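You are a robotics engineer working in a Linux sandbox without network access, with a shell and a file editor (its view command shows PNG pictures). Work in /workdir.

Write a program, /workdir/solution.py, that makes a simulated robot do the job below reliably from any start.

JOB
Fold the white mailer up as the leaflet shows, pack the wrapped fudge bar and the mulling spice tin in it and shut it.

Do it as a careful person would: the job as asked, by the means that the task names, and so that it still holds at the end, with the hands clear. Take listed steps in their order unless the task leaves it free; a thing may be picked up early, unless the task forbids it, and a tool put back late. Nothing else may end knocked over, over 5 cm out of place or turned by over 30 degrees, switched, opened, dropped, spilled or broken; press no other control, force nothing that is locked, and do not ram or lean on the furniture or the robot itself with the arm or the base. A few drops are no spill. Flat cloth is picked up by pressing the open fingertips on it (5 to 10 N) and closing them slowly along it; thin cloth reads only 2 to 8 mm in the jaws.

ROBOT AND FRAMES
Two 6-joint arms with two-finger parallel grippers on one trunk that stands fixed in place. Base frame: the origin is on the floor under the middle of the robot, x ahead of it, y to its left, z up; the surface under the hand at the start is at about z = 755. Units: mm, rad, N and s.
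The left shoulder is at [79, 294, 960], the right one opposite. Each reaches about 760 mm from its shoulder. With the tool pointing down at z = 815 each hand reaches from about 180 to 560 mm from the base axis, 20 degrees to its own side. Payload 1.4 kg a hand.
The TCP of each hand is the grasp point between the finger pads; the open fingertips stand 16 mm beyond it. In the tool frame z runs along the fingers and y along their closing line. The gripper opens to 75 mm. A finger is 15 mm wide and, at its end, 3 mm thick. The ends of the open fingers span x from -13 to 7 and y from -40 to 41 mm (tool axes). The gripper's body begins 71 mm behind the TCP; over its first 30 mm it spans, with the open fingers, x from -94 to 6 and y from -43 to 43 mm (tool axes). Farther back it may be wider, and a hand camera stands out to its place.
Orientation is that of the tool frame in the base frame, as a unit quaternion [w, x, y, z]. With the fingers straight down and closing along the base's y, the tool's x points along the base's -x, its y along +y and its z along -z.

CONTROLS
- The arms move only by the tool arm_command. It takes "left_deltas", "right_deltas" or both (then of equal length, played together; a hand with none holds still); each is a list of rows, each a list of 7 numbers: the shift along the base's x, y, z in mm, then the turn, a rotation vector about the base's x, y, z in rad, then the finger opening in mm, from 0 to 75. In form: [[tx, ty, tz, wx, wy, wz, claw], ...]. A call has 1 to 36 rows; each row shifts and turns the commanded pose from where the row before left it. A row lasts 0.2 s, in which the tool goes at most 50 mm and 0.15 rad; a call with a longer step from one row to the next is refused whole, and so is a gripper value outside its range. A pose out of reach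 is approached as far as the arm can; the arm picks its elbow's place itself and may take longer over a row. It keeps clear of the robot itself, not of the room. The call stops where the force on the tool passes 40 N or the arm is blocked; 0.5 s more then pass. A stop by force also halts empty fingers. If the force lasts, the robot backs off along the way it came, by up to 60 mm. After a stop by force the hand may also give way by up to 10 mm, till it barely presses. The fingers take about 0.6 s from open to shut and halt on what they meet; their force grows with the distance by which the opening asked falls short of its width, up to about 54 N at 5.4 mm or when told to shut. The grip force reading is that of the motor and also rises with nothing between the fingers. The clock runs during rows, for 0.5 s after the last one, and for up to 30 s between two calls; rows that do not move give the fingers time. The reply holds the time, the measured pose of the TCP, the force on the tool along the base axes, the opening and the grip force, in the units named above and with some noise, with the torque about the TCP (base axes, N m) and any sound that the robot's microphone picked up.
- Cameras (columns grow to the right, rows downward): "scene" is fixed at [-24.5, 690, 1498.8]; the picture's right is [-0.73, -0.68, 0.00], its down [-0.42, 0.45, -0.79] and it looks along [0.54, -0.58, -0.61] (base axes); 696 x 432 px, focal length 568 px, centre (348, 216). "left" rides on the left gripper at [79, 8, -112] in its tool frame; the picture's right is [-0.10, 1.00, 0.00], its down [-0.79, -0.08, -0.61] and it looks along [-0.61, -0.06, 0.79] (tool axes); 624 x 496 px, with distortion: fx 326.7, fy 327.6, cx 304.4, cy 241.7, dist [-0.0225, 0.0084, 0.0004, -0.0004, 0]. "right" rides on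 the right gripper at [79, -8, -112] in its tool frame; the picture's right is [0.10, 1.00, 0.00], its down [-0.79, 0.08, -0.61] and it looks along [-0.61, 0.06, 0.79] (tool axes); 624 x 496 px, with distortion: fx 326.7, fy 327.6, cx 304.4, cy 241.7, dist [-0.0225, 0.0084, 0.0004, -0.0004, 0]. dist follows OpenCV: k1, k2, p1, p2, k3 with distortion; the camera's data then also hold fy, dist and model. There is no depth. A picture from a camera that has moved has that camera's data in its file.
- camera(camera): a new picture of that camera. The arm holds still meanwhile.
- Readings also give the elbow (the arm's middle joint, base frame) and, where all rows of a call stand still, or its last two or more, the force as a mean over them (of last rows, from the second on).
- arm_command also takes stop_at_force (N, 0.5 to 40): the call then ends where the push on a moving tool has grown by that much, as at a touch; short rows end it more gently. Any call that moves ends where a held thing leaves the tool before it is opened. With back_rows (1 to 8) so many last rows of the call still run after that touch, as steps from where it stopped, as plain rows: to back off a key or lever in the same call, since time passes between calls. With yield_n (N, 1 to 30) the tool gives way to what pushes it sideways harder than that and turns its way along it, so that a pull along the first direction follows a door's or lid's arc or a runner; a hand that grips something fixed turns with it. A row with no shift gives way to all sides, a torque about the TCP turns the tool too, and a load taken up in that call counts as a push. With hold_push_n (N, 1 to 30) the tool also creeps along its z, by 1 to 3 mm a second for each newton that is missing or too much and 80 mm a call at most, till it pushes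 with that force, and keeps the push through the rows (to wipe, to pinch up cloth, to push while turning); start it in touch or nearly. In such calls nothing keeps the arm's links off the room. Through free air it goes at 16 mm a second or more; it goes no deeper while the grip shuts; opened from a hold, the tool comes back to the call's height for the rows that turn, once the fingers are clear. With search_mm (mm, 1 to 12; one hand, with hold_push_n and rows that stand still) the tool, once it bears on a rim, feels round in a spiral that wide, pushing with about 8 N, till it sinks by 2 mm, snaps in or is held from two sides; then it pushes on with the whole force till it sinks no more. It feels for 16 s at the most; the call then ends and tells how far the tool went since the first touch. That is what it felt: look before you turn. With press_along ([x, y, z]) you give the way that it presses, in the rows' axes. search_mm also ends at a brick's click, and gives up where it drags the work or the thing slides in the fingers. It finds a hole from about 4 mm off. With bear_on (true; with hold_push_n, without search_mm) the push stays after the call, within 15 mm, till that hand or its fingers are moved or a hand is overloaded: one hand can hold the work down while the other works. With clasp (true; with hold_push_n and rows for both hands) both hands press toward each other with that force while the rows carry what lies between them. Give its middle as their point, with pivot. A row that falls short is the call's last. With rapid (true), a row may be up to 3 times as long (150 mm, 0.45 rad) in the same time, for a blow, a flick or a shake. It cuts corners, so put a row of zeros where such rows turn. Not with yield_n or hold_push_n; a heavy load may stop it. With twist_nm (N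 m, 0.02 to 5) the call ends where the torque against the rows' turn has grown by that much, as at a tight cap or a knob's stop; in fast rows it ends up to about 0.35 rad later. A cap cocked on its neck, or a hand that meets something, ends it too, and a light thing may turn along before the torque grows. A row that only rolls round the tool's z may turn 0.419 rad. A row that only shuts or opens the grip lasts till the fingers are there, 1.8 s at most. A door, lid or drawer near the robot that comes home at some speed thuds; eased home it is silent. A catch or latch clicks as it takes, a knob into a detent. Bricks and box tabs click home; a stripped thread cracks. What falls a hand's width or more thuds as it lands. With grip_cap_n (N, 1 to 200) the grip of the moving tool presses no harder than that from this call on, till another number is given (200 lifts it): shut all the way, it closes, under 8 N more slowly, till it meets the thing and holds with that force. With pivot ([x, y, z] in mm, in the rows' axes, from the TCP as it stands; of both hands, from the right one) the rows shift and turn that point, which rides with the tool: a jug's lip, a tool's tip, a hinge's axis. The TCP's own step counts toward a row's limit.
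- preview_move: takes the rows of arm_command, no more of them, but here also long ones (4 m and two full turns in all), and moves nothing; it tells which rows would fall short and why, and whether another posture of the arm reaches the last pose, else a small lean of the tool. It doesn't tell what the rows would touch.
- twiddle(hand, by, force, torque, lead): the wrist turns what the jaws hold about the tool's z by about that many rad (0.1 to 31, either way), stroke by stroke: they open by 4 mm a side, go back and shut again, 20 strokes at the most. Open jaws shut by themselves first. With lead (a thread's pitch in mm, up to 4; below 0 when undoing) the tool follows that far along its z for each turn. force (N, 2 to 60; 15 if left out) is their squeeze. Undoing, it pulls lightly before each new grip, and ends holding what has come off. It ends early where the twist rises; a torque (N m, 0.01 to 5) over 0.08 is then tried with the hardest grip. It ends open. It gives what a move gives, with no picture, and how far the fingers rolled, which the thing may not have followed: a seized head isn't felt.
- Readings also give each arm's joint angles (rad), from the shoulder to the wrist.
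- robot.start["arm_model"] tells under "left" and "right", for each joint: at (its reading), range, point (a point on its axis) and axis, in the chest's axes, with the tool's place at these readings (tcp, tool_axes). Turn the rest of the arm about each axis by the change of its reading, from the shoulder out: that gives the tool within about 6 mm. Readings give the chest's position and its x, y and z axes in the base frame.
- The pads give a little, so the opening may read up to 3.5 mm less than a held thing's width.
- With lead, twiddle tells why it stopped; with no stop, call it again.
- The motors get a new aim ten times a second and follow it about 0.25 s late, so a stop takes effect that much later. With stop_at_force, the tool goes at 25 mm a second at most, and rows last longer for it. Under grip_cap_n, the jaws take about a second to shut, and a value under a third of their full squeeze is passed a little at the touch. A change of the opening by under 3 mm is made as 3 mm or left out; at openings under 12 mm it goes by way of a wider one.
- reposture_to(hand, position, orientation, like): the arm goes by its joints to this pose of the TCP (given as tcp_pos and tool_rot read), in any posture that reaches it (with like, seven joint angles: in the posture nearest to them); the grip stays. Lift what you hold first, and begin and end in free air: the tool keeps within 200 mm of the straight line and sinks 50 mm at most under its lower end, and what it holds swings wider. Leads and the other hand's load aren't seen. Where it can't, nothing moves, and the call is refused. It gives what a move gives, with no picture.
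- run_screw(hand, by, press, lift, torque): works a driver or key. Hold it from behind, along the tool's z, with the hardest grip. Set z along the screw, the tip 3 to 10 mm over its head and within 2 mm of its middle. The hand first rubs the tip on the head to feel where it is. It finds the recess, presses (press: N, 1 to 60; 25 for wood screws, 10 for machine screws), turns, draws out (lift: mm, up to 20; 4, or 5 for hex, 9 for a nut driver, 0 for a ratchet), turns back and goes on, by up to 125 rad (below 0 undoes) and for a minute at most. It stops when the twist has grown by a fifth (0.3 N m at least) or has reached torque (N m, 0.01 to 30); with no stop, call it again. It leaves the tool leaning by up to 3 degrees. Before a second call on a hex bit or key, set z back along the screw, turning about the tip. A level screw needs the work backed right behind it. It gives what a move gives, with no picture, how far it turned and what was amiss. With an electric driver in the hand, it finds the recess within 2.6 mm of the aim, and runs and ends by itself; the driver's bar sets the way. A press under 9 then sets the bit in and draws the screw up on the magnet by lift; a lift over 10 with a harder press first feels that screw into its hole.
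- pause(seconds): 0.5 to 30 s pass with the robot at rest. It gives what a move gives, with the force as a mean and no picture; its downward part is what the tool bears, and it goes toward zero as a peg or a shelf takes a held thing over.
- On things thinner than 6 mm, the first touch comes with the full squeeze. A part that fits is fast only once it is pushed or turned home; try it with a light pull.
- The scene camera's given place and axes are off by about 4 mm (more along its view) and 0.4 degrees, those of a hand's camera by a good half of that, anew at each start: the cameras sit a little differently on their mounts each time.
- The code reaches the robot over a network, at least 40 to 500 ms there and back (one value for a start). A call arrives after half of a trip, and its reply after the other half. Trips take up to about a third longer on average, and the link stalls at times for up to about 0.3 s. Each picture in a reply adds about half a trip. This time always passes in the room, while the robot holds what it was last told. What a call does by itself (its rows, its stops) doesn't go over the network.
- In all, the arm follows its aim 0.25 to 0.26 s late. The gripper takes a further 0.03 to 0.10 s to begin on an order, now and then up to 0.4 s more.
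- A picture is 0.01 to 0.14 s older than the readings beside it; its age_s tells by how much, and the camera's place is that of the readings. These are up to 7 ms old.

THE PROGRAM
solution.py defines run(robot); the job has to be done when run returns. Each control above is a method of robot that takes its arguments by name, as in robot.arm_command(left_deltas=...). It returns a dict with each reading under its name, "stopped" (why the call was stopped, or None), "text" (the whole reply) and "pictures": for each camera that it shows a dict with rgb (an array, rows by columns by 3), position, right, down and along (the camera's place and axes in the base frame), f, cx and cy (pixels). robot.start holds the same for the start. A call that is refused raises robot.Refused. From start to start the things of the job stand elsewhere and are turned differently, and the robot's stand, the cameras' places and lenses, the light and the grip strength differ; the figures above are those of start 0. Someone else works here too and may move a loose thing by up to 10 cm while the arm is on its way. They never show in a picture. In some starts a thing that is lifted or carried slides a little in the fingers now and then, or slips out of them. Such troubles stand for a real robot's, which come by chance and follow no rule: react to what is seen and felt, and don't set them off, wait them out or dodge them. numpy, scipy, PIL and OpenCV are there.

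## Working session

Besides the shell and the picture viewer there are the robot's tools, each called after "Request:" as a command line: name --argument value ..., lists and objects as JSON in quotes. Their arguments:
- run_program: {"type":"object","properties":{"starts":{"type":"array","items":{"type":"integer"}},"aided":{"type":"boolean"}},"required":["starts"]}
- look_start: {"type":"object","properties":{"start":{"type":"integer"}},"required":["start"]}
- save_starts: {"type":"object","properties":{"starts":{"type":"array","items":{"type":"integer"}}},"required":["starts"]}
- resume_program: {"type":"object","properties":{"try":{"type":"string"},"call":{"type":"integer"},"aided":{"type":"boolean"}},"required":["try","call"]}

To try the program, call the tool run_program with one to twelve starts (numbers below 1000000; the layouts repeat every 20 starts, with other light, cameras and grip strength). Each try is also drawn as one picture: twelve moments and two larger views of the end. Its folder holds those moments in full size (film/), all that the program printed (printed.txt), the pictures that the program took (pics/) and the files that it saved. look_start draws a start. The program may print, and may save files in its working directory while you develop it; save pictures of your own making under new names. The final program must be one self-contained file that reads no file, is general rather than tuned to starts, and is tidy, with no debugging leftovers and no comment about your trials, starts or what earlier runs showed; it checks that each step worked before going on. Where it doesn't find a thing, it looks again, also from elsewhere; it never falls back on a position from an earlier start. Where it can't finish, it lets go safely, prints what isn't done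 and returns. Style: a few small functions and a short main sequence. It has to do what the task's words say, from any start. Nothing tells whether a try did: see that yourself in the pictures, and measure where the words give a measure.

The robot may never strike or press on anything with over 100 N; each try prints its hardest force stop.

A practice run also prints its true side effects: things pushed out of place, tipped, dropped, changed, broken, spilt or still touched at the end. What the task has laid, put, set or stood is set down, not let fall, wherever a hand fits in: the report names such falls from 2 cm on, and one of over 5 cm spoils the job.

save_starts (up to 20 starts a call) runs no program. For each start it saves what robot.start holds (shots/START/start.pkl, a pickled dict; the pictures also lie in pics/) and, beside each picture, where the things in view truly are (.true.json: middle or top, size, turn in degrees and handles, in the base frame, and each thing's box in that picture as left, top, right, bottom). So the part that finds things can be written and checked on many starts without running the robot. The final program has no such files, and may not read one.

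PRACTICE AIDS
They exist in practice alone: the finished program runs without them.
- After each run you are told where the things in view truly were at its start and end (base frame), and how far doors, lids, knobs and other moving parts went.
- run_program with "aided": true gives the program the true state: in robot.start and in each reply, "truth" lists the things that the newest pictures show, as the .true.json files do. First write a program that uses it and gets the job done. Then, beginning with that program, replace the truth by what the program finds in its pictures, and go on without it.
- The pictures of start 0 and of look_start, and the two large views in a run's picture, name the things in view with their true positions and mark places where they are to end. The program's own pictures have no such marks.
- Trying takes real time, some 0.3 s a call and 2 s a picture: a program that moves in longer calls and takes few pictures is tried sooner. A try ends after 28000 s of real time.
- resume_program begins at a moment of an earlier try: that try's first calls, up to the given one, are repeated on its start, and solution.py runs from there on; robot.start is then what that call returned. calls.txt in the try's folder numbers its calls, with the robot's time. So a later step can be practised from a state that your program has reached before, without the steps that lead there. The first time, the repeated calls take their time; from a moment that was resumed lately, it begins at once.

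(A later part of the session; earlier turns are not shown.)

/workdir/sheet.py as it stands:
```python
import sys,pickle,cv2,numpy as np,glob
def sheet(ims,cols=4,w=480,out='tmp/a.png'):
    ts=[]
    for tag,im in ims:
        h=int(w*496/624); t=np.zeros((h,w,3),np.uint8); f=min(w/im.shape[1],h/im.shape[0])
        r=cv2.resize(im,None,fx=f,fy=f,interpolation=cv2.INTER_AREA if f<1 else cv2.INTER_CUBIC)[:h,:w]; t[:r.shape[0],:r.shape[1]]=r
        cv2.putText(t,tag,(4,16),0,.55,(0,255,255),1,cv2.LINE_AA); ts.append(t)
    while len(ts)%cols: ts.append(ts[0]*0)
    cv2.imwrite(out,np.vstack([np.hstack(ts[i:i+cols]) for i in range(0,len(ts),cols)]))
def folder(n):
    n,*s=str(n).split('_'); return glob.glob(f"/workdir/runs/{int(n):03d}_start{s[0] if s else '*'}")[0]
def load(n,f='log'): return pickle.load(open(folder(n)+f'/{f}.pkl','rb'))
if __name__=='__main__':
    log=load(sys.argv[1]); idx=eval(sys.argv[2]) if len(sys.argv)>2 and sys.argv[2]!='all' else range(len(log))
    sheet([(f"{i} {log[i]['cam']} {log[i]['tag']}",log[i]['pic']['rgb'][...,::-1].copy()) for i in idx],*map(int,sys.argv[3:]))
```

Request:
run_program --starts '[200,201,202,203,204,205,206,207,208,209]'

```text
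start 200: the program ran to its end; ended at 963 s after 467 calls; force stops 0; side effects: none; picture: runs/073_start200/film.png
truly, at the start (base frame, mm): white mailer middle [425.0, 80.0, 756.0], turned -90.0 degrees; wrapped fudge bar middle [578.0, 450.0, 764.0], turned -136.0 degrees; white mailer inside top [429.0, 80.0, 758.0], turned -90.0 degrees; mulling spice tin middle [589.0, -282.0, 764.0], turned -66.0 degrees; white mailer left front ear middle [342.0, 189.0, 756.0], turned to -0.0 degrees (shut 90.0, open 0.0); white mailer left outer wall middle [425.0, 199.0, 756.0], turned to -0.0 degrees (shut 90.0, open 0.0); white mailer left wall top middle [425.0, 233.0, 756.0], turned to 0.0 degrees (shut 90.0, open 0.0); white mailer left inner wall middle [425.0, 266.0, 756.0], turned to 0.0 degrees (shut 90.0, open 0.0); white mailer front wall middle [341.0, 80.0, 756.0], turned to 0.0 degrees (shut 90.0, open 0.0); white mailer left back ear middle [508.0, 189.0, 756.0], turned to 0.0 degrees (shut 90.0, open 0.0); white mailer back wall middle [510.0, 80.0, 756.0], turned to -0.0 degrees (shut 90.0, open 0.0); white mailer right front ear middle [342.0, -29.0, 756.0], turned to -0.0 degrees (shut 90.0, open 0.0); white mailer right outer wall middle [425.0, -39.0, 756.0], turned to -0.0 degrees (shut 90.0, open 0.0); white mailer left lid wing middle [593.0, 179.0, 756.0], turned to 0.0 degrees (shut 90.0, open 0.0); white mailer lid middle [592.0, 80.0, 756.0], turned to -0.0 degrees (shut 90.0, open 0.0); white mailer right back ear middle [508.0, -29.0, 756.0], turned to 0.0 degrees (shut 90.0, open 0.0)
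truly, at the end (base frame, mm): white mailer middle [383.0, 0.0, 756.0], turned -90.0 degrees; white mailer left wall top middle [382.0, 85.0, 818.0], turned to 81.9 degrees (shut 90.0, open 0.0); white mailer right wall top middle [383.0, -85.0, 818.0], turned to 82.3 degrees (shut 90.0, open 0.0); white mailer left lid wing middle [383.0, 76.0, 793.0], turned to 91.8 degrees (shut 90.0, open 0.0); white mailer left outer wall middle [382.0, 88.0, 787.0], turned to 89.6 degrees (shut 90.0, open 0.0); white mailer left inner wall middle [382.0, 81.0, 788.0], turned to 97.3 degrees (shut 90.0, open 0.0); white mailer right lid wing middle [384.0, -77.0, 793.0], turned to 91.3 degrees (shut 90.0, open 0.0); white mailer right outer wall middle [383.0, -89.0, 787.0], turned to 89.6 degrees (shut 90.0, open 0.0); white mailer right inner wall middle [383.0, -81.0, 788.0], turned to 97.0 degrees (shut 90.0, open 0.0); white mailer lid middle [383.0, 0.0, 815.0], turned to 91.0 degrees (shut 90.0, open 0.0); white mailer tuck flap middle [331.0, 0.0, 786.0], turned to 88.6 degrees (shut 90.0, open 0.0); white mailer front wall middle [328.0, 0.0, 787.0], turned to 89.2 degrees (shut 90.0, open 0.0); white mailer back wall middle [436.0, 0.0, 787.0], turned to 91.2 degrees (shut 90.0, open 0.0)
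truly, parts that move: white mailer left front ear turns from 90 (shut) to 0 (open) degrees: -0 at the start, -26.6 to 154.3 on the way, 89.5 at the end; white mailer left outer wall turns from 90 (shut) to 0 (open) degrees: -0 at the start, -0.1 to 90.3 on the way, 89.6 at the end; white mailer left wall top turns from 90 (shut) to 0 (open) degrees: 0 at the start, -0.2 to 96.8 on the way, 81.9 at the end; white mailer left inner wall turns from 90 (shut) to 0 (open) degrees: 0 at the start, 0 to 111.8 on the way, 97.3 at the end; white mailer front wall turns from 90 (shut) to 0 (open) degrees: 0 at the start, 0 to 147.8 on the way, 89.2 at the end; white mailer left back ear turns from 90 (shut) to 0 (open) degrees: 0 at the start, -35.5 to 157.3 on the way, 89.5 at the end; white mailer back wall turns from 90 (shut) to 0 (open) degrees: -0 at the start, -0.2 to 150.2 on the way, 91.2 at the end; white mailer right front ear turns from 90 (shut) to 0 (open) degrees: -0 at the start, -26.6 to 152.1 on the way, 89.6 at the end
The mailer is folded, packed and shut.

start 201: the program ran to its end; ended at 867 s after 478 calls; force stops 0; side effects: none; picture: runs/073_start201/film.png
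truly, at the start (base frame, mm): white mailer middle [325.0, 80.0, 756.0], turned -90.0 degrees; wrapped fudge bar middle [493.0, 380.0, 764.0], turned 13.0 degrees; white mailer inside top [329.0, 80.0, 758.0], turned -90.0 degrees; mulling spice tin middle [490.0, -304.0, 764.0], turned -168.0 degrees; white mailer left inner wall middle [325.0, 266.0, 756.0], turned to 0.0 degrees (shut 90.0, open 0.0); white mailer left wall top middle [325.0, 233.0, 756.0], turned to 0.0 degrees (shut 90.0, open 0.0); white mailer left front ear middle [242.0, 189.0, 756.0], turned to -0.0 degrees (shut 90.0, open 0.0); white mailer left outer wall middle [325.0, 199.0, 756.0], turned to -0.0 degrees (shut 90.0, open 0.0); white mailer left back ear middle [408.0, 189.0, 756.0], turned to 0.0 degrees (shut 90.0, open 0.0); white mailer right inner wall middle [325.0, -106.0, 756.0], turned to 0.0 degrees (shut 90.0, open 0.0); white mailer right wall top middle [325.0, -73.0, 756.0], turned to 0.0 degrees (shut 90.0, open 0.0)
truly, at the end (base frame, mm): white mailer middle [381.0, 1.0, 756.0], turned -90.0 degrees; white mailer left wall top middle [382.0, 86.0, 818.0], turned to 82.4 degrees (shut 90.0, open 0.0); white mailer right wall top middle [381.0, -85.0, 818.0], turned to 82.6 degrees (shut 90.0, open 0.0); white mailer left lid wing middle [382.0, 77.0, 793.0], turned to 92.4 degrees (shut 90.0, open 0.0); white mailer left outer wall middle [382.0, 89.0, 787.0], turned to 89.6 degrees (shut 90.0, open 0.0); white mailer left inner wall middle [382.0, 82.0, 788.0], turned to 96.9 degrees (shut 90.0, open 0.0); white mailer right lid wing middle [382.0, -76.0, 793.0], turned to 91.1 degrees (shut 90.0, open 0.0); white mailer right outer wall middle [381.0, -88.0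, 787.0], turned to 89.6 degrees (shut 90.0, open 0.0); white mailer right inner wall middle [381.0, -81.0, 788.0], turned to 96.7 degrees (shut 90.0, open 0.0); white mailer lid middle [382.0, 1.0, 816.0], turned to 90.9 degrees (shut 90.0, open 0.0); white mailer tuck flap middle [330.0, 1.0, 787.0], turned to 88.7 degrees (shut 90.0, open 0.0); white mailer front wall middle [327.0, 1.0, 787.0], turned to 89.2 degrees (shut 90.0, open 0.0); white mailer back wall middle [435.0, 1.0, 787.0], turned to 91.2 degrees (shut 90.0, open 0.0); leaflet middle [731.0, 310.0, 888.0], turned -90.0 degrees
truly, parts that move: white mailer left inner wall turns from 90 (shut) to 0 (open) degrees: 0 at the start, 0 to 111.4 on the way, 96.9 at the end; white mailer left wall top turns from 90 (shut) to 0 (open) degrees: 0 at the start, -0.1 to 97 on the way, 82.4 at the end; white mailer left front ear turns from 90 (shut) to 0 (open) degrees: -0 at the start, -26.6 to 153.4 on the way, 89.5 at the end; white mailer left outer wall turns from 90 (shut) to 0 (open) degrees: -0 at the start, -0.1 to 90.4 on the way, 89.6 at the end; white mailer left back ear turns from 90 (shut) to 0 (open) degrees: 0 at the start, -31.5 to 158.3 on the way, 89.5 at the end; white mailer right inner wall turns from 90 (shut) to 0 (open) degrees: 0 at the start, 0 to 108.8 on the way, 96.7 at the end; white mailer right wall top turns from 90 (shut) to 0 (open) degrees: 0 at the start, -1 to 98.8 on the way, 82.6 at the end; white mailer right outer wall turns from 90 (shut) to 0 (open) degrees: -0 at the start, -3.5 to 90.4 on the way, 89.6 at the end
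The mailer is folded, packed and shut.

start 202: the program ran to its end; ended at 868 s after 474 calls; force stops 0; side effects: none; picture: runs/073_start202/film.png
truly, at the start (base frame, mm): white mailer middle [275.0, -70.0, 756.0], turned -90.0 degrees; wrapped fudge bar middle [381.0, 311.0, 764.0], turned -159.0 degrees; white mailer inside top [279.0, -70.0, 758.0], turned -90.0 degrees; mulling spice tin middle [403.0, -379.0, 764.0], turned -94.0 degrees; white mailer right back ear middle [358.0, -179.0, 756.0], turned to 0.0 degrees (shut 90.0, open 0.0); white mailer left wall top middle [275.0, 83.0, 756.0], turned to 0.0 degrees (shut 90.0, open 0.0); white mailer left inner wall middle [275.0, 116.0, 756.0], turned to 0.0 degrees (shut 90.0, open 0.0); white mailer right outer wall middle [275.0, -189.0, 756.0], turned to -0.0 degrees (shut 90.0, open 0.0); white mailer left back ear middle [358.0, 39.0, 756.0], turned to 0.0 degrees (shut 90.0, open 0.0); white mailer right wall top middle [275.0, -223.0, 756.0], turned to 0.0 degrees (shut 90.0, open 0.0); white mailer left outer wall middle [275.0, 49.0, 756.0], turned to -0.0 degrees (shut 90.0, open 0.0); white mailer right inner wall middle [275.0, -256.0, 756.0], turned to 0.0 degrees (shut 90.0, open 0.0); white mailer right lid wing middle [443.0, -169.0, 756.0], turned to 0.0 degrees (shut 90.0, open 0.0); white mailer back wall middle [360.0, -70.0, 756.0], turned to -0.0 degrees (shut 90.0, open 0.0); white mailer left lid wing middle [443.0, 29.0, 756.0], turned to 0.0 degrees (shut 90.0, open 0.0); white mailer left front ear middle [192.0, 39.0, 756.0], turned to -0.0 degrees (shut 90.0, open 0.0)
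truly, at the end (base frame, mm): white mailer middle [374.0, -13.0, 756.0], turned -91.0 degrees; white mailer right wall top middle [372.0, -98.0, 818.0], turned to 82.6 degrees (shut 90.0, open 0.0); white mailer left wall top middle [375.0, 72.0, 818.0], turned to 79.8 degrees (shut 90.0, open 0.0); white mailer right lid wing middle [373.0, -89.0, 793.0], turned to 93.0 degrees (shut 90.0, open 0.0); white mailer right outer wall middle [372.0, -101.0, 787.0], turned to 89.6 degrees (shut 90.0, open 0.0); white mailer left lid wing middle [376.0, 63.0, 793.0], turned to 92.1 degrees (shut 90.0, open 0.0); white mailer left outer wall middle [375.0, 76.0, 787.0], turned to 89.6 degrees (shut 90.0, open 0.0); white mailer right inner wall middle [372.0, -94.0, 788.0], turned to 96.7 degrees (shut 90.0, open 0.0); white mailer left inner wall middle [375.0, 69.0, 789.0], turned to 99.5 degrees (shut 90.0, open 0.0); white mailer lid middle [374.0, -13.0, 815.0], turned to 91.1 degrees (shut 90.0, open 0.0); white mailer tuck flap middle [323.0, -12.0, 786.0], turned to 88.4 degrees (shut 90.0, open 0.0); white mailer front wall middle [320.0, -12.0, 787.0], turned to 89.2 degrees (shut 90.0, open 0.0); white mailer back wall middle [427.0, -14.0, 787.0], turned to 91.2 degrees (shut 90.0, open 0.0); leaflet middle [690.0, 150.0, 888.0], turned -90.0 degrees
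truly, parts that move: white mailer right back ear turns from 90 (shut) to 0 (open) degrees: 0 at the start, -34.8 to 159.5 on the way, 89.9 at the end; white mailer left wall top turns from 90 (shut) to 0 (open) degrees: 0 at the start, -0.1 to 94.1 on the way, 79.8 at the end; white mailer left inner wall turns from 90 (shut) to 0 (open) degrees: 0 at the start, 0 to 111.6 on the way, 99.5 at the end; white mailer right outer wall turns from 90 (shut) to 0 (open) degrees: -0 at the start, -2.1 to 90.4 on the way, 89.6 at the end; white mailer left back ear turns from 90 (shut) to 0 (open) degrees: 0 at the start, -34.8 to 163 on the way, 89.5 at the end; white mailer right wall top turns from 90 (shut) to 0 (open) degrees: 0 at the start, -1.1 to 97.8 on the way, 82.6 at the end; white mailer left outer wall turns from 90 (shut) to 0 (open) degrees: -0 at the start, -0.2 to 90.3 on the way, 89.6 at the end; white mailer right inner wall turns from 90 (shut) to 0 (open) degrees: 0 at the start, 0 to 111.2 on the way, 96.7 at the end
The mailer is folded, packed and shut.

start 203: the program ran to its end; ended at 989 s after 504 calls; force stops 0; side effects: none; picture: runs/073_start203/film.png
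truly, at the start (base frame, mm): white mailer middle [325.0, -70.0, 756.0], turned -90.0 degrees; wrapped fudge bar middle [454.0, 312.0, 764.0], turned -7.0 degrees; white mailer inside top [329.0, -70.0, 758.0], turned -90.0 degrees; mulling spice tin middle [457.0, -337.0, 764.0], turned -98.0 degrees; white mailer right wall top middle [325.0, -223.0, 756.0], turned to 0.0 degrees (shut 90.0, open 0.0); white mailer right outer wall middle [325.0, -189.0, 756.0], turned to -0.0 degrees (shut 90.0, open 0.0); white mailer right inner wall middle [325.0, -256.0, 756.0], turned to 0.0 degrees (shut 90.0, open 0.0); white mailer right back ear middle [408.0, -179.0, 756.0], turned to 0.0 degrees (shut 90.0, open 0.0); white mailer right front ear middle [242.0, -179.0, 756.0], turned to -0.0 degrees (shut 90.0, open 0.0); white mailer left front ear middle [242.0, 39.0, 756.0], turned to -0.0 degrees (shut 90.0, open 0.0); white mailer left wall top middle [325.0, 83.0, 756.0], turned to 0.0 degrees (shut 90.0, open 0.0); white mailer left inner wall middle [325.0, 116.0, 756.0], turned to 0.0 degrees (shut 90.0, open 0.0); white mailer left outer wall middle [325.0, 49.0, 756.0], turned to -0.0 degrees (shut 90.0, open 0.0); white mailer back wall middle [410.0, -70.0, 756.0], turned to -0.0 degrees (shut 90.0, open 0.0); white mailer right lid wing middle [493.0, -169.0, 756.0], turned to 0.0 degrees (shut 90.0, open 0.0); white mailer front wall middle [241.0, -70.0, 756.0], turned to 0.0 degrees (shut 90.0, open 0.0)
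truly, at the end (base frame, mm): white mailer middle [389.0, -5.0, 756.0], turned -91.0 degrees; white mailer right wall top middle [388.0, -90.0, 818.0], turned to 82.8 degrees (shut 90.0, open 0.0); white mailer left wall top middle [391.0, 81.0, 818.0], turned to 80.7 degrees (shut 90.0, open 0.0); white mailer right lid wing middle [389.0, -82.0, 793.0], turned to 90.1 degrees (shut 90.0, open 0.0); white mailer right outer wall middle [388.0, -93.0, 787.0], turned to 89.6 degrees (shut 90.0, open 0.0); white mailer left lid wing middle [391.0, 72.0, 793.0], turned to 92.0 degrees (shut 90.0, open 0.0); white mailer left outer wall middle [391.0, 84.0, 787.0], turned to 89.6 degrees (shut 90.0, open 0.0); white mailer right inner wall middle [388.0, -86.0, 788.0], turned to 96.5 degrees (shut 90.0, open 0.0); white mailer left inner wall middle [391.0, 77.0, 789.0], turned to 98.5 degrees (shut 90.0, open 0.0); white mailer lid middle [390.0, -5.0, 815.0], turned to 91.2 degrees (shut 90.0, open 0.0); white mailer tuck flap middle [338.0, -4.0, 786.0], turned to 88.4 degrees (shut 90.0, open 0.0); white mailer front wall middle [335.0, -4.0, 787.0], turned to 89.2 degrees (shut 90.0, open 0.0); white mailer back wall middle [443.0, -5.0, 787.0], turned to 91.2 degrees (shut 90.0, open 0.0); leaflet middle [740.0, 150.0, 888.0], turned -90.0 degrees
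truly, parts that move: white mailer right wall top turns from 90 (shut) to 0 (open) degrees: 0 at the start, -1 to 98.6 on the way, 82.8 at the end; white mailer right outer wall turns from 90 (shut) to 0 (open) degrees: -0 at the start, -0.4 to 90.4 on the way, 89.6 at the end; white mailer right inner wall turns from 90 (shut) to 0 (open) degrees: 0 at the start, 0 to 107.2 on the way, 96.5 at the end; white mailer right back ear turns from 90 (shut) to 0 (open) degrees: 0 at the start, -32.7 to 162 on the way, 90.1 at the end; white mailer right front ear turns from 90 (shut) to 0 (open) degrees: -0 at the start, -27.8 to 153.6 on the way, 89.8 at the end; white mailer left front ear turns from 90 (shut) to 0 (open) degrees: -0 at the start, -27.8 to 155.3 on the way, 89.5 at the end; white mailer left wall top turns from 90 (shut) to 0 (open) degrees: 0 at the start, -0.2 to 92.2 on the way, 80.7 at the end; white mailer left inner wall turns from 90 (shut) to 0 (open) degrees: 0 at the start, -0.1 to 111.5 on the way, 98.5 at the end
Trouble: the fudge bar has slipped
The mailer is folded, packed and shut.

start 204: the program ran to its end; ended at 854 s after 479 calls; force stops 0; side effects: none; picture: runs/073_start204/film.png
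truly, at the start (base frame, mm): white mailer middle [375.0, -20.0, 756.0], turned -90.0 degrees; wrapped fudge bar middle [534.0, 345.0, 764.0], turned 122.0 degrees; white mailer inside top [379.0, -20.0, 758.0], turned -90.0 degrees; mulling spice tin middle [528.0, -298.0, 764.0], turned -95.0 degrees; white mailer right front ear middle [292.0, -129.0, 756.0], turned to -0.0 degrees (shut 90.0, open 0.0); white mailer left front ear middle [292.0, 89.0, 756.0], turned to -0.0 degrees (shut 90.0, open 0.0); white mailer right outer wall middle [375.0, -139.0, 756.0], turned to -0.0 degrees (shut 90.0, open 0.0); white mailer left wall top middle [375.0, 133.0, 756.0], turned to 0.0 degrees (shut 90.0, open 0.0); white mailer left inner wall middle [375.0, 166.0, 756.0], turned to 0.0 degrees (shut 90.0, open 0.0); white mailer left outer wall middle [375.0, 99.0, 756.0], turned to -0.0 degrees (shut 90.0, open 0.0); white mailer right wall top middle [375.0, -173.0, 756.0], turned to 0.0 degrees (shut 90.0, open 0.0); white mailer front wall middle [291.0, -20.0, 756.0], turned to 0.0 degrees (shut 90.0, open 0.0); white mailer right inner wall middle [375.0, -206.0, 756.0], turned to 0.0 degrees (shut 90.0, open 0.0); white mailer right back ear middle [458.0, -129.0, 756.0], turned to 0.0 degrees (shut 90.0, open 0.0); white mailer left back ear middle [458.0, 89.0, 756.0], turned to 0.0 degrees (shut 90.0, open 0.0); white mailer back wall middle [460.0, -20.0, 756.0], turned to -0.0 degrees (shut 90.0, open 0.0)
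truly, at the end (base frame, mm): white mailer middle [378.0, -2.0, 756.0], turned -90.0 degrees; white mailer left wall top middle [377.0, 84.0, 818.0], turned to 80.3 degrees (shut 90.0, open 0.0); white mailer right wall top middle [379.0, -87.0, 818.0], turned to 82.5 degrees (shut 90.0, open 0.0); white mailer left lid wing middle [378.0, 75.0, 793.0], turned to 91.2 degrees (shut 90.0, open 0.0); white mailer left outer wall middle [377.0, 87.0, 787.0], turned to 89.6 degrees (shut 90.0, open 0.0); white mailer left inner wall middle [377.0, 80.0, 789.0], turned to 99.0 degrees (shut 90.0, open 0.0); white mailer right lid wing middle [379.0, -79.0, 793.0], turned to 89.7 degrees (shut 90.0, open 0.0); white mailer right outer wall middle [379.0, -90.0, 787.0], turned to 89.6 degrees (shut 90.0, open 0.0); white mailer right inner wall middle [378.0, -83.0, 788.0], turned to 96.8 degrees (shut 90.0, open 0.0); white mailer lid middle [378.0, -2.0, 815.0], turned to 91.3 degrees (shut 90.0, open 0.0); white mailer tuck flap middle [327.0, -2.0, 786.0], turned to 88.3 degrees (shut 90.0, open 0.0); white mailer front wall middle [324.0, -2.0, 787.0], turned to 89.2 degrees (shut 90.0, open 0.0); white mailer back wall middle [431.0, -1.0, 787.0], turned to 91.2 degrees (shut 90.0, open 0.0); leaflet middle [777.0, 219.0, 888.0], turned -92.0 degrees
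truly, parts that move: white mailer right front ear turns from 90 (shut) to 0 (open) degrees: -0 at the start, -28.8 to 149.5 on the way, 89.5 at the end; white mailer left front ear turns from 90 (shut) to 0 (open) degrees: -0 at the start, -28.8 to 158 on the way, 89.5 at the end; white mailer right outer wall turns from 90 (shut) to 0 (open) degrees: -0 at the start, -0.6 to 90.4 on the way, 89.6 at the end; white mailer left wall top turns from 90 (shut) to 0 (open) degrees: 0 at the start, -0.1 to 90.7 on the way, 80.3 at the end; white mailer left inner wall turns from 90 (shut) to 0 (open) degrees: 0 at the start, 0 to 109.5 on the way, 99 at the end; white mailer left outer wall turns from 90 (shut) to 0 (open) degrees: -0 at the start, -0 to 90.4 on the way, 89.6 at the end; white mailer right wall top turns from 90 (shut) to 0 (open) degrees: 0 at the start, -1 to 98.1 on the way, 82.5 at the end; white mailer front wall turns from 90 (shut) to 0 (open) degrees: 0 at the start, 0 to 148.9 on the way, 89.2 at the end
The mailer is folded, packed and shut.

start 205: the program ran to its end; ended at 900 s after 508 calls; force stops 0; side effects: none; picture: runs/073_start205/film.png
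truly, at the start (base frame, mm): white mailer middle [375.0, 130.0, 756.0], turned -90.0 degrees; wrapped fudge bar middle [511.0, 474.0, 764.0], turned -93.0 degrees; white mailer inside top [379.0, 130.0, 758.0], turned -90.0 degrees; white mailer left inner wall middle [375.0, 316.0, 756.0], turned to 0.0 degrees (shut 90.0, open 0.0); white mailer left wall top middle [375.0, 283.0, 756.0], turned to 0.0 degrees (shut 90.0, open 0.0); white mailer left front ear middle [292.0, 239.0, 756.0], turned to -0.0 degrees (shut 90.0, open 0.0); white mailer left outer wall middle [375.0, 249.0, 756.0], turned to -0.0 degrees (shut 90.0, open 0.0); white mailer right inner wall middle [375.0, -56.0, 756.0], turned to 0.0 degrees (shut 90.0, open 0.0); white mailer left back ear middle [458.0, 239.0, 756.0], turned to 0.0 degrees (shut 90.0, open 0.0); white mailer right wall top middle [375.0, -23.0, 756.0], turned to 0.0 degrees (shut 90.0, open 0.0); white mailer front wall middle [291.0, 130.0, 756.0], turned to 0.0 degrees (shut 90.0, open 0.0)
truly, at the end (base frame, mm): white mailer middle [386.0, 0.0, 756.0], turned -90.0 degrees; white mailer left wall top middle [386.0, 85.0, 818.0], turned to 82.7 degrees (shut 90.0, open 0.0); white mailer right wall top middle [386.0, -86.0, 818.0], turned to 80.9 degrees (shut 90.0, open 0.0); white mailer left lid wing middle [387.0, 76.0, 793.0], turned to 92.7 degrees (shut 90.0, open 0.0); white mailer left outer wall middle [386.0, 88.0, 787.0], turned to 89.6 degrees (shut 90.0, open 0.0); white mailer right lid wing middle [387.0, -77.0, 793.0], turned to 90.7 degrees (shut 90.0, open 0.0); white mailer right outer wall middle [386.0, -89.0, 787.0], turned to 89.6 degrees (shut 90.0, open 0.0); white mailer left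 inner wall middle [386.0, 81.0, 788.0], turned to 96.6 degrees (shut 90.0, open 0.0); white mailer right inner wall middle [386.0, -82.0, 789.0], turned to 98.3 degrees (shut 90.0, open 0.0); white mailer lid middle [386.0, 0.0, 816.0], turned to 90.9 degrees (shut 90.0, open 0.0); white mailer tuck flap middle [335.0, -1.0, 787.0], turned to 88.7 degrees (shut 90.0, open 0.0); white mailer front wall middle [332.0, -1.0, 787.0], turned to 89.2 degrees (shut 90.0, open 0.0); white mailer back wall middle [440.0, 0.0, 787.0], turned to 91.2 degrees (shut 90.0, open 0.0)
truly, parts that move: white mailer left inner wall turns from 90 (shut) to 0 (open) degrees: 0 at the start, 0 to 110.3 on the way, 96.6 at the end; white mailer left wall top turns from 90 (shut) to 0 (open) degrees: 0 at the start, -0.1 to 97.8 on the way, 82.7 at the end; white mailer left front ear turns from 90 (shut) to 0 (open) degrees: -0 at the start, -28.3 to 153 on the way, 89.5 at the end; white mailer left outer wall turns from 90 (shut) to 0 (open) degrees: -0 at the start, -0.1 to 90.1 on the way, 89.6 at the end; white mailer right inner wall turns from 90 (shut) to 0 (open) degrees: 0 at the start, 0 to 108.1 on the way, 98.3 at the end; white mailer left back ear turns from 90 (shut) to 0 (open) degrees: 0 at the start, -33.9 to 161.3 on the way, 89.5 at the end; white mailer right wall top turns from 90 (shut) to 0 (open) degrees: 0 at the start, -0.6 to 87.5 on the way, 80.9 at the end; white mailer front wall turns from 90 (shut) to 0 (open) degrees: 0 at the start, 0 to 148.7 on the way, 89.2 at the end
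Trouble: the spice tin is not where it was seen
The mailer is folded, packed and shut.

start 206: the program ran to its end; ended at 975 s after 480 calls; force stops 0; side effects: none; picture: runs/073_start206/film.png
truly, at the start (base frame, mm): white mailer middle [325.0, 80.0, 756.0], turned -90.0 degrees; wrapped fudge bar middle [445.0, 435.0, 764.0], turned 145.0 degrees; white mailer inside top [329.0, 80.0, 758.0], turned -90.0 degrees; mulling spice tin middle [476.0, -184.0, 764.0], turned -95.0 degrees; white mailer right front ear middle [242.0, -29.0, 756.0], turned to -0.0 degrees (shut 90.0, open 0.0); white mailer right outer wall middle [325.0, -39.0, 756.0], turned to -0.0 degrees (shut 90.0, open 0.0); white mailer right wall top middle [325.0, -73.0, 756.0], turned to 0.0 degrees (shut 90.0, open 0.0); white mailer right inner wall middle [325.0, -106.0, 756.0], turned to 0.0 degrees (shut 90.0, open 0.0); white mailer front wall middle [241.0, 80.0, 756.0], turned to 0.0 degrees (shut 90.0, open 0.0); white mailer right back ear middle [408.0, -29.0, 756.0], turned to 0.0 degrees (shut 90.0, open 0.0); white mailer back wall middle [410.0, 80.0, 756.0], turned to -0.0 degrees (shut 90.0, open 0.0); white mailer right lid wing middle [493.0, -19.0, 756.0], turned to 0.0 degrees (shut 90.0, open 0.0); white mailer left front ear middle [242.0, 189.0, 756.0], turned to -0.0 degrees (shut 90.0, open 0.0); white mailer left outer wall middle [325.0, 199.0, 756.0], turned to -0.0 degrees (shut 90.0, open 0.0); white mailer lid middle [492.0, 80.0, 756.0], turned to -0.0 degrees (shut 90.0, open 0.0); white mailer left back ear middle [408.0, 189.0, 756.0], turned to 0.0 degrees (shut 90.0, open 0.0)
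truly, at the end (base frame, mm): white mailer middle [384.0, 1.0, 756.0], turned -89.0 degrees; white mailer left wall top middle [383.0, 86.0, 818.0], turned to 82.6 degrees (shut 90.0, open 0.0); white mailer right wall top middle [385.0, -85.0, 818.0], turned to 84.2 degrees (shut 90.0, open 0.0); white mailer left lid wing middle [385.0, 77.0, 793.0], turned to 90.6 degrees (shut 90.0, open 0.0); white mailer left outer wall middle [383.0, 89.0, 787.0], turned to 89.6 degrees (shut 90.0, open 0.0); white mailer right lid wing middle [386.0, -76.0, 793.0], turned to 90.7 degrees (shut 90.0, open 0.0); white mailer left inner wall middle [383.0, 82.0, 788.0], turned to 96.7 degrees (shut 90.0, open 0.0); white mailer right outer wall middle [385.0, -88.0, 787.0], turned to 89.6 degrees (shut 90.0, open 0.0); white mailer right inner wall middle [385.0, -81.0, 788.0], turned to 95.1 degrees (shut 90.0, open 0.0); white mailer lid middle [385.0, 1.0, 815.0], turned to 91.3 degrees (shut 90.0, open 0.0); white mailer tuck flap middle [333.0, 0.0, 786.0], turned to 88.3 degrees (shut 90.0, open 0.0); white mailer front wall middle [330.0, 0.0, 787.0], turned to 89.3 degrees (shut 90.0, open 0.0); white mailer back wall middle [438.0, 1.0, 787.0], turned to 91.1 degrees (shut 90.0, open 0.0); leaflet middle [740.0, 300.0, 888.0], turned -90.0 degrees
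truly, parts that move: white mailer right front ear turns from 90 (shut) to 0 (open) degrees: -0 at the start, -27.8 to 154.4 on the way, 89.5 at the end; white mailer right outer wall turns from 90 (shut) to 0 (open) degrees: -0 at the start, -1.5 to 90.4 on the way, 89.6 at the end; white mailer right wall top turns from 90 (shut) to 0 (open) degrees: 0 at the start, -0.7 to 97.5 on the way, 84.2 at the end; white mailer right inner wall turns from 90 (shut) to 0 (open) degrees: 0 at the start, 0 to 101.9 on the way, 95.1 at the end; white mailer front wall turns from 90 (shut) to 0 (open) degrees: 0 at the start, 0 to 148.6 on the way, 89.3 at the end; white mailer right back ear turns from 90 (shut) to 0 (open) degrees: 0 at the start, -27.9 to 162.6 on the way, 89.5 at the end; white mailer back wall turns from 90 (shut) to 0 (open) degrees: -0 at the start, -0.1 to 148.3 on the way, 91.1 at the end; white mailer right lid wing turns from 90 (shut) to 0 (open) degrees: 0 at the start, -1.3 to 154 on the way, 90.7 at the end
The mailer is folded, packed and shut.

start 207: the program ran to its end; ended at 899 s after 488 calls; force stops 0; side effects: none; picture: runs/073_start207/film.png
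truly, at the start (base frame, mm): white mailer middle [375.0, -20.0, 756.0], turned -90.0 degrees; wrapped fudge bar middle [521.0, 329.0, 764.0], turned 1.0 degrees; white mailer inside top [379.0, -20.0, 758.0], turned -90.0 degrees; mulling spice tin middle [544.0, -294.0, 764.0], turned 88.0 degrees; white mailer left front ear middle [292.0, 89.0, 756.0], turned to -0.0 degrees (shut 90.0, open 0.0); white mailer left wall top middle [375.0, 133.0, 756.0], turned to 0.0 degrees (shut 90.0, open 0.0); white mailer left inner wall middle [375.0, 166.0, 756.0], turned to 0.0 degrees (shut 90.0, open 0.0); white mailer left outer wall middle [375.0, 99.0, 756.0], turned to -0.0 degrees (shut 90.0, open 0.0); white mailer front wall middle [291.0, -20.0, 756.0], turned to 0.0 degrees (shut 90.0, open 0.0); white mailer left back ear middle [458.0, 89.0, 756.0], turned to 0.0 degrees (shut 90.0, open 0.0); white mailer back wall middle [460.0, -20.0, 756.0], turned to -0.0 degrees (shut 90.0, open 0.0); white mailer left lid wing middle [543.0, 79.0, 756.0], turned to 0.0 degrees (shut 90.0, open 0.0); white mailer right front ear middle [292.0, -129.0, 756.0], turned to -0.0 degrees (shut 90.0, open 0.0); white mailer right outer wall middle [375.0, -139.0, 756.0], turned to -0.0 degrees (shut 90.0, open 0.0); white mailer right inner wall middle [375.0, -206.0, 756.0], turned to 0.0 degrees (shut 90.0, open 0.0); white mailer lid middle [542.0, -20.0, 756.0], turned to -0.0 degrees (shut 90.0, open 0.0)
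truly, at the end (base frame, mm): white mailer middle [374.0, 3.0, 756.0], turned -90.0 degrees; white mailer left wall top middle [374.0, 88.0, 818.0], turned to 81.2 degrees (shut 90.0, open 0.0); white mailer right wall top middle [374.0, -82.0, 818.0], turned to 80.5 degrees (shut 90.0, open 0.0); white mailer left lid wing middle [375.0, 79.0, 793.0], turned to 91.7 degrees (shut 90.0, open 0.0); white mailer left outer wall middle [374.0, 91.0, 787.0], turned to 89.6 degrees (shut 90.0, open 0.0); white mailer left inner wall middle [374.0, 84.0, 789.0], turned to 98.0 degrees (shut 90.0, open 0.0); white mailer right lid wing middle [375.0, -74.0, 793.0], turned to 90.7 degrees (shut 90.0, open 0.0); white mailer right outer wall middle [374.0, -86.0, 787.0], turned to 89.6 degrees (shut 90.0, open 0.0); white mailer right inner wall middle [374.0, -79.0, 789.0], turned to 98.7 degrees (shut 90.0, open 0.0); white mailer lid middle [374.0, 3.0, 815.0], turned to 91.1 degrees (shut 90.0, open 0.0); white mailer tuck flap middle [322.0, 3.0, 786.0], turned to 88.4 degrees (shut 90.0, open 0.0); white mailer front wall middle [319.0, 3.0, 787.0], turned to 89.2 degrees (shut 90.0, open 0.0); white mailer back wall middle [427.0, 3.0, 787.0], turned to 91.2 degrees (shut 90.0, open 0.0); leaflet middle [775.0, 206.0, 888.0], turned -90.0 degrees
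truly, parts that move: white mailer left front ear turns from 90 (shut) to 0 (open) degrees: -0 at the start, -29 to 152.8 on the way, 89.5 at the end; white mailer left wall top turns from 90 (shut) to 0 (open) degrees: 0 at the start, -0.2 to 95.3 on the way, 81.2 at the end; white mailer left inner wall turns from 90 (shut) to 0 (open) degrees: 0 at the start, 0 to 111.7 on the way, 98 at the end; white mailer left outer wall turns from 90 (shut) to 0 (open) degrees: -0 at the start, -0.7 to 90 on the way, 89.6 at the end; white mailer front wall turns from 90 (shut) to 0 (open) degrees: 0 at the start, 0 to 148.9 on the way, 89.2 at the end; white mailer left back ear turns from 90 (shut) to 0 (open) degrees: 0 at the start, -34.7 to 156.3 on the way, 89.5 at the end; white mailer back wall turns from 90 (shut) to 0 (open) degrees: -0 at the start, -0.3 to 150 on the way, 91.2 at the end; white mailer left lid wing turns from 90 (shut) to 0 (open) degrees: 0 at the start, -14 to 155.9 on the way, 91.7 at the end
The mailer is folded, packed and shut.

start 208: the program ran to its end; ended at 1202 s after 589 calls; force stops 1, the hardest at 40 N; side effects: none; picture: runs/073_start208/film.png
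truly, at the start (base frame, mm): white mailer middle [275.0, 30.0, 756.0], turned -90.0 degrees; wrapped fudge bar middle [434.0, 368.0, 764.0], turned 168.0 degrees; white mailer inside top [279.0, 30.0, 758.0], turned -90.0 degrees; mulling spice tin middle [404.0, -239.0, 764.0], turned -93.0 degrees; white mailer left inner wall middle [275.0, 216.0, 756.0], turned to 0.0 degrees (shut 90.0, open 0.0); white mailer right inner wall middle [275.0, -156.0, 756.0], turned to 0.0 degrees (shut 90.0, open 0.0); white mailer left wall top middle [275.0, 183.0, 756.0], turned to 0.0 degrees (shut 90.0, open 0.0); white mailer right wall top middle [275.0, -123.0, 756.0], turned to 0.0 degrees (shut 90.0, open 0.0); white mailer left outer wall middle [275.0, 149.0, 756.0], turned to -0.0 degrees (shut 90.0, open 0.0); white mailer left front ear middle [192.0, 139.0, 756.0], turned to -0.0 degrees (shut 90.0, open 0.0); white mailer right outer wall middle [275.0, -89.0, 756.0], turned to -0.0 degrees (shut 90.0, open 0.0); white mailer left back ear middle [358.0, 139.0, 756.0], turned to 0.0 degrees (shut 90.0, open 0.0); white mailer right back ear middle [358.0, -79.0, 756.0], turned to 0.0 degrees (shut 90.0, open 0.0); white mailer right front ear middle [192.0, -79.0, 756.0], turned to -0.0 degrees (shut 90.0, open 0.0)
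truly, at the end (base frame, mm): white mailer middle [396.0, 7.0, 756.0], turned -89.0 degrees; white mailer left wall top middle [395.0, 92.0, 818.0], turned to 80.2 degrees (shut 90.0, open 0.0); white mailer right wall top middle [397.0, -78.0, 818.0], turned to 80.9 degrees (shut 90.0, open 0.0); white mailer left lid wing middle [396.0, 83.0, 793.0], turned to 92.9 degrees (shut 90.0, open 0.0); white mailer right lid wing middle [397.0, -70.0, 793.0], turned to 89.7 degrees (shut 90.0, open 0.0); white mailer left outer wall middle [395.0, 95.0, 787.0], turned to 89.6 degrees (shut 90.0, open 0.0); white mailer right outer wall middle [397.0, -82.0, 787.0], turned to 89.6 degrees (shut 90.0, open 0.0); white mailer left inner wall middle [395.0, 88.0, 789.0], turned to 99.0 degrees (shut 90.0, open 0.0); white mailer right inner wall middle [397.0, -75.0, 789.0], turned to 98.4 degrees (shut 90.0, open 0.0); white mailer lid middle [396.0, 7.0, 816.0], turned to 91.0 degrees (shut 90.0, open 0.0); white mailer tuck flap middle [344.0, 6.0, 787.0], turned to 88.6 degrees (shut 90.0, open 0.0); white mailer front wall middle [341.0, 6.0, 787.0], turned to 89.2 degrees (shut 90.0, open 0.0); white mailer back wall middle [449.0, 7.0, 787.0], turned to 91.2 degrees (shut 90.0, open 0.0); leaflet middle [700.0, 247.0, 888.0], turned -91.0 degrees
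truly, parts that move: white mailer left inner wall turns from 90 (shut) to 0 (open) degrees: 0 at the start, 0 to 112.1 on the way, 99 at the end; white mailer right inner wall turns from 90 (shut) to 0 (open) degrees: 0 at the start, 0 to 111.6 on the way, 98.4 at the end; white mailer left wall top turns from 90 (shut) to 0 (open) degrees: 0 at the start, -0.2 to 91.6 on the way, 80.2 at the end; white mailer right wall top turns from 90 (shut) to 0 (open) degrees: 0 at the start, -0.8 to 92.3 on the way, 80.9 at the end; white mailer left outer wall turns from 90 (shut) to 0 (open) degrees: -0 at the start, -0.5 to 90.3 on the way, 89.6 at the end; white mailer left front ear turns from 90 (shut) to 0 (open) degrees: -0 at the start, -27.8 to 153.8 on the way, 89.5 at the end; white mailer right outer wall turns from 90 (shut) to 0 (open) degrees: -0 at the start, -1.3 to 90.4 on the way, 89.6 at the end; white mailer left back ear turns from 90 (shut) to 0 (open) degrees: 0 at the start, -41.2 to 158.8 on the way, 89.5 at the end
Trouble: the left wing stays flat
Trouble: stopped in row 4 (left hand): the force on the tool passed its limit at 40 N (the readings are from after the stop); the commanded pose is now the measured one
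Trouble: the front wall stays flat
Trouble: stopped in row 18 (left hand): the arm was blocked; the commanded pose is now the measured one
The mailer is folded, packed and shut.

start 209: the program ran to its end; ended at 891 s after 479 calls; force stops 0; side effects: none; picture: runs/073_start209/film.png
truly, at the start (base frame, mm): white mailer middle [325.0, 80.0, 756.0], turned -90.0 degrees; wrapped fudge bar middle [388.0, 474.0, 764.0], turned 20.0 degrees; white mailer inside top [329.0, 80.0, 758.0], turned -90.0 degrees; mulling spice tin middle [479.0, -289.0, 764.0], turned -103.0 degrees; white mailer left inner wall middle [325.0, 266.0, 756.0], turned to 0.0 degrees (shut 90.0, open 0.0); white mailer right inner wall middle [325.0, -106.0, 756.0], turned to 0.0 degrees (shut 90.0, open 0.0); white mailer left wall top middle [325.0, 233.0, 756.0], turned to 0.0 degrees (shut 90.0, open 0.0); white mailer right wall top middle [325.0, -73.0, 756.0], turned to 0.0 degrees (shut 90.0, open 0.0); white mailer left front ear middle [242.0, 189.0, 756.0], turned to -0.0 degrees (shut 90.0, open 0.0); white mailer left outer wall middle [325.0, 199.0, 756.0], turned to -0.0 degrees (shut 90.0, open 0.0); white mailer right outer wall middle [325.0, -39.0, 756.0], turned to -0.0 degrees (shut 90.0, open 0.0); white mailer right front ear middle [242.0, -29.0, 756.0], turned to -0.0 degrees (shut 90.0, open 0.0); white mailer left back ear middle [408.0, 189.0, 756.0], turned to 0.0 degrees (shut 90.0, open 0.0); white mailer right back ear middle [408.0, -29.0, 756.0], turned to 0.0 degrees (shut 90.0, open 0.0)
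truly, at the end (base frame, mm): white mailer middle [385.0, -2.0, 756.0], turned -90.0 degrees; white mailer right wall top middle [384.0, -87.0, 818.0], turned to 82.5 degrees (shut 90.0, open 0.0); white mailer left wall top middle [385.0, 83.0, 818.0], turned to 83.2 degrees (shut 90.0, open 0.0); white mailer right lid wing middle [385.0, -78.0, 793.0], turned to 91.9 degrees (shut 90.0, open 0.0); white mailer right outer wall middle [384.0, -90.0, 787.0], turned to 89.6 degrees (shut 90.0, open 0.0); white mailer left lid wing middle [386.0, 74.0, 793.0], turned to 91.7 degrees (shut 90.0, open 0.0); white mailer left outer wall middle [385.0, 87.0, 787.0], turned to 89.6 degrees (shut 90.0, open 0.0); white mailer right inner wall middle [384.0, -83.0, 788.0], turned to 96.8 degrees (shut 90.0, open 0.0); white mailer left inner wall middle [385.0, 80.0, 788.0], turned to 96.1 degrees (shut 90.0, open 0.0); white mailer lid middle [385.0, -2.0, 815.0], turned to 91.2 degrees (shut 90.0, open 0.0); white mailer tuck flap middle [333.0, -2.0, 786.0], turned to 88.3 degrees (shut 90.0, open 0.0); white mailer front wall middle [330.0, -2.0, 787.0], turned to 89.2 degrees (shut 90.0, open 0.0); white mailer back wall middle [438.0, -2.0, 787.0], turned to 91.2 degrees (shut 90.0, open 0.0); leaflet middle [740.0, 300.0, 888.0], turned -90.0 degrees
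truly, parts that move: white mailer left inner wall turns from 90 (shut) to 0 (open) degrees: 0 at the start, 0 to 107 on the way, 96.1 at the end; white mailer right inner wall turns from 90 (shut) to 0 (open) degrees: 0 at the start, 0 to 111 on the way, 96.8 at the end; white mailer left wall top turns from 90 (shut) to 0 (open) degrees: 0 at the start, -0.1 to 96 on the way, 83.2 at the end; white mailer right wall top turns from 90 (shut) to 0 (open) degrees: 0 at the start, -0.7 to 98.2 on the way, 82.5 at the end; white mailer left front ear turns from 90 (shut) to 0 (open) degrees: -0 at the start, -27.8 to 156.9 on the way, 89.5 at the end; white mailer left outer wall turns from 90 (shut) to 0 (open) degrees: -0 at the start, -0.1 to 90.5 on the way, 89.6 at the end; white mailer right outer wall turns from 90 (shut) to 0 (open) degrees: -0 at the start, -1.7 to 90.4 on the way, 89.6 at the end; white mailer right front ear turns from 90 (shut) to 0 (open) degrees: -0 at the start, -27.8 to 155 on the way, 89.7 at the end
The mailer is folded, packed and shut.
```

```bash
cd /workdir; cat runs/073_start208/printed.txt; ls runs/073_start208 runs/073_start208/pics | head -120 | tr '\n' ' '; grep -n -i "stop\|block" runs/073_start208/calls.txt | head
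```

```text
Trouble: the left wing stays flat
Trouble: stopped in row 4 (left hand): the force on the tool passed its limit at 40 N (the readings are from after the stop); the commanded pose is now the measured one
Trouble: the front wall stays flat
Trouble: stopped in row 18 (left hand): the arm was blocked; the commanded pose is now the measured one
The mailer is folded, packed and shut.
runs/073_start208: calls.txt film film.png pics printed.txt solution.py  runs/073_start208/pics: 000_left.json 000_left.png 000_right.json 000_right.png 000_scene.json 000_scene.png 001_scene.json 001_scene.png 005_left.json 005_left.png 010_left.json 010_left.png 014_left.json 014_left.png 019_left.json 019_left.png 025_right.json 025_right.png 030_right.json 030_right.png 035_right.json 035_right.png 037_right.json 037_right.png 042_left.json 042_left.png 046_right.json 046_right.png 049_right.json 049_right.png 052_right.json 052_right.png 056_right.json 056_right.png 069_left.json 069_left.png 073_left.json 073_left.png 080_left.json 080_left.png 084_left.json 084_left.png 101_left.json 101_left.png 110_left.json 110_left.png 114_left.json 114_left.png 121_left.json 121_left.png 124_left.json 124_left.png 142_left.json 142_left.png 156_left.json 156_left.png 158_left.json 158_left.png 162_left.json 162_left.png 168_left.json 168_left.png 172_left.json 172_left.png 183_left.json 183_left.png 186_left.json 186_left.png 193_left.json 193_left.png 196_left.json 196_left.png 209_left.json 209_left.png 214_left.json 214_left.png 217_left.json 217_left.png 223_left.json 223_left.png 226_left.json 226_left.png 239_left.json 239_left.png 260_left.json 260_left.png 262_left.json 262_left.png 265_left.json 265_left.png 272_left.json 272_left.png 285_left.json 285_left.png 288_left.json 288_left.png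 310_left.json 310_left.png 312_right.json 312_right.png 321_left.json 321_left.png 328_left.json 328_left.png 340_left.json 340_left.png 344_left.json 344_left.png 353_right.json 353_right.png 364_right.json 
```

View /workdir/runs/073_start208/film.png

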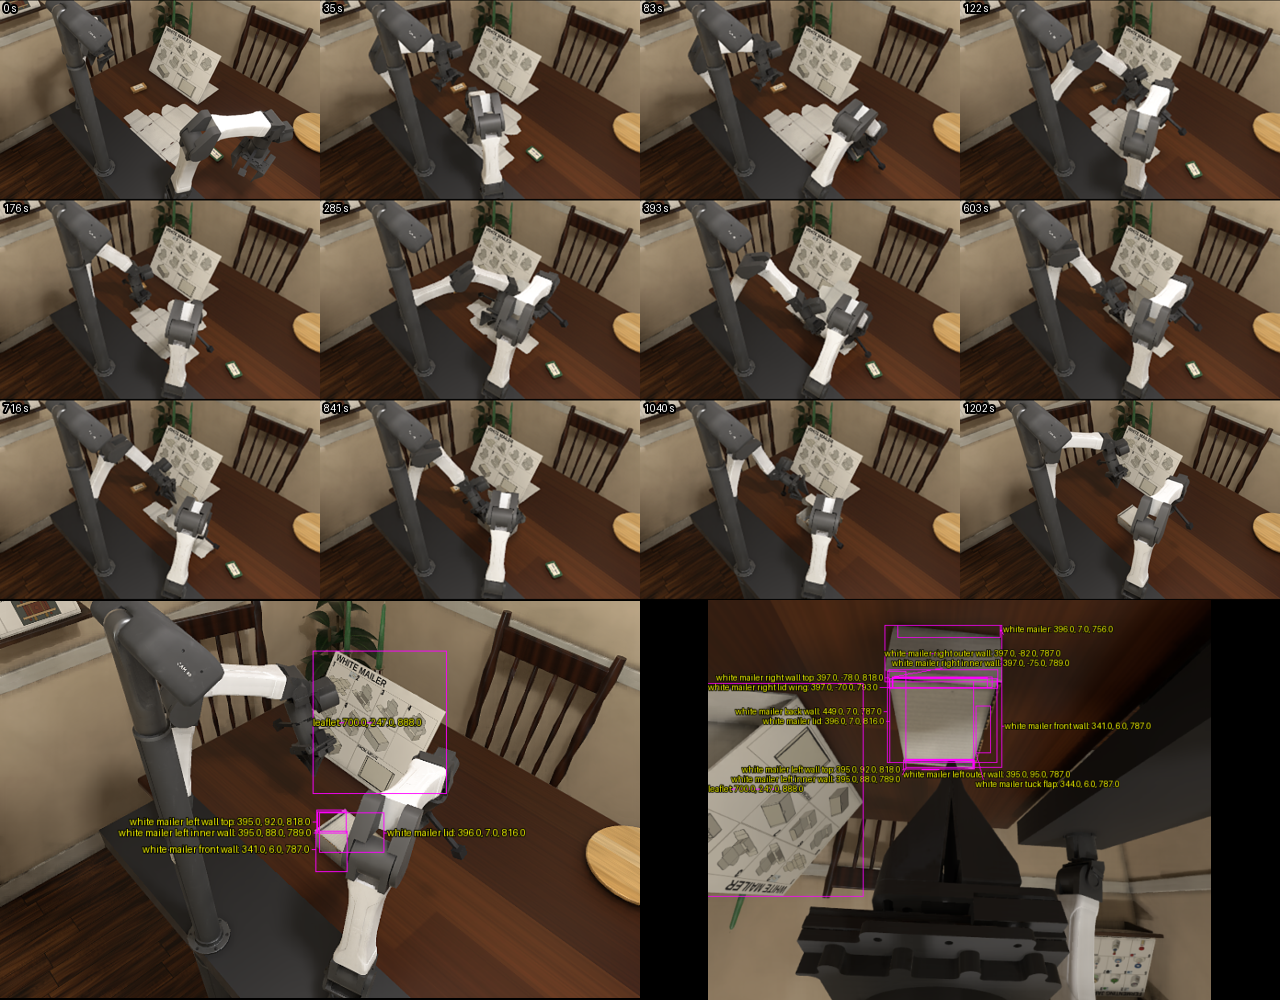

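```bash
cd /workdir; cat > tmp/ps.py <<'EOF'
import sys,glob,cv2,json,numpy as np; sys.path.insert(0,'/workdir')
import sheet
def pics(run): return sorted(glob.glob(sheet.folder(run)+'/pics/*.png'),key=lambda p:int(p.split('/')[-1].split('_')[0]))
if sys.argv[1]=='inside':
    ims=[]
    for d in sorted(glob.glob(f'/workdir/runs/{int(sys.argv[2]):03d}_start*')):
        run=sys.argv[2]+'_'+d.split('start')[-1]
        ps=[p for p in pics(run) if 'right' in p.split('/')[-1]]
        # the last picture from the right hand that looks steeply into the box
        c=[p for p in ps if (lambda j: abs(j['position'][1]+150)<45 and j['position'][2]<1030 and abs(j['position'][0]-365)<50)(json.load(open(p[:-3]+'json')))]
        ims.append((run+' '+c[-1].split('/')[-1],cv2.imread(c[-1])))
    sheet.sheet(ims,5,380,'/workdir/tmp/a.png')
else:
    lo,hi=int(sys.argv[2]),int(sys.argv[3])
    sheet.sheet([(p.split('/')[-1],cv2.imread(p)) for p in pics(sys.argv[1]) if lo<=int(p.split('/')[-1].split('_')[0])<=hi],int(sys.argv[4]),int(sys.argv[5]),'/workdir/tmp/b.png')
EOF
python3 tmp/ps.py inside 73; python3 tmp/ps.py 73_208 142 312 6 310; cat runs/073_start208/pics/310_left.json | head -c 600
```

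```text
{"position": [396.5, 317.7, 1062.0], "right": [0.9872, -0.142, 0.0725], "down": [-0.1435, -0.5932, 0.7923], "along": [-0.0695, -0.7925, -0.606], "f": 326.7, "cx": 304.4, "cy": 241.7, "fy": 327.6, "dist": [-0.0225, 0.0084, 0.0004, -0.0004, 0], "model": "radial", "age_s": 0.053}
```

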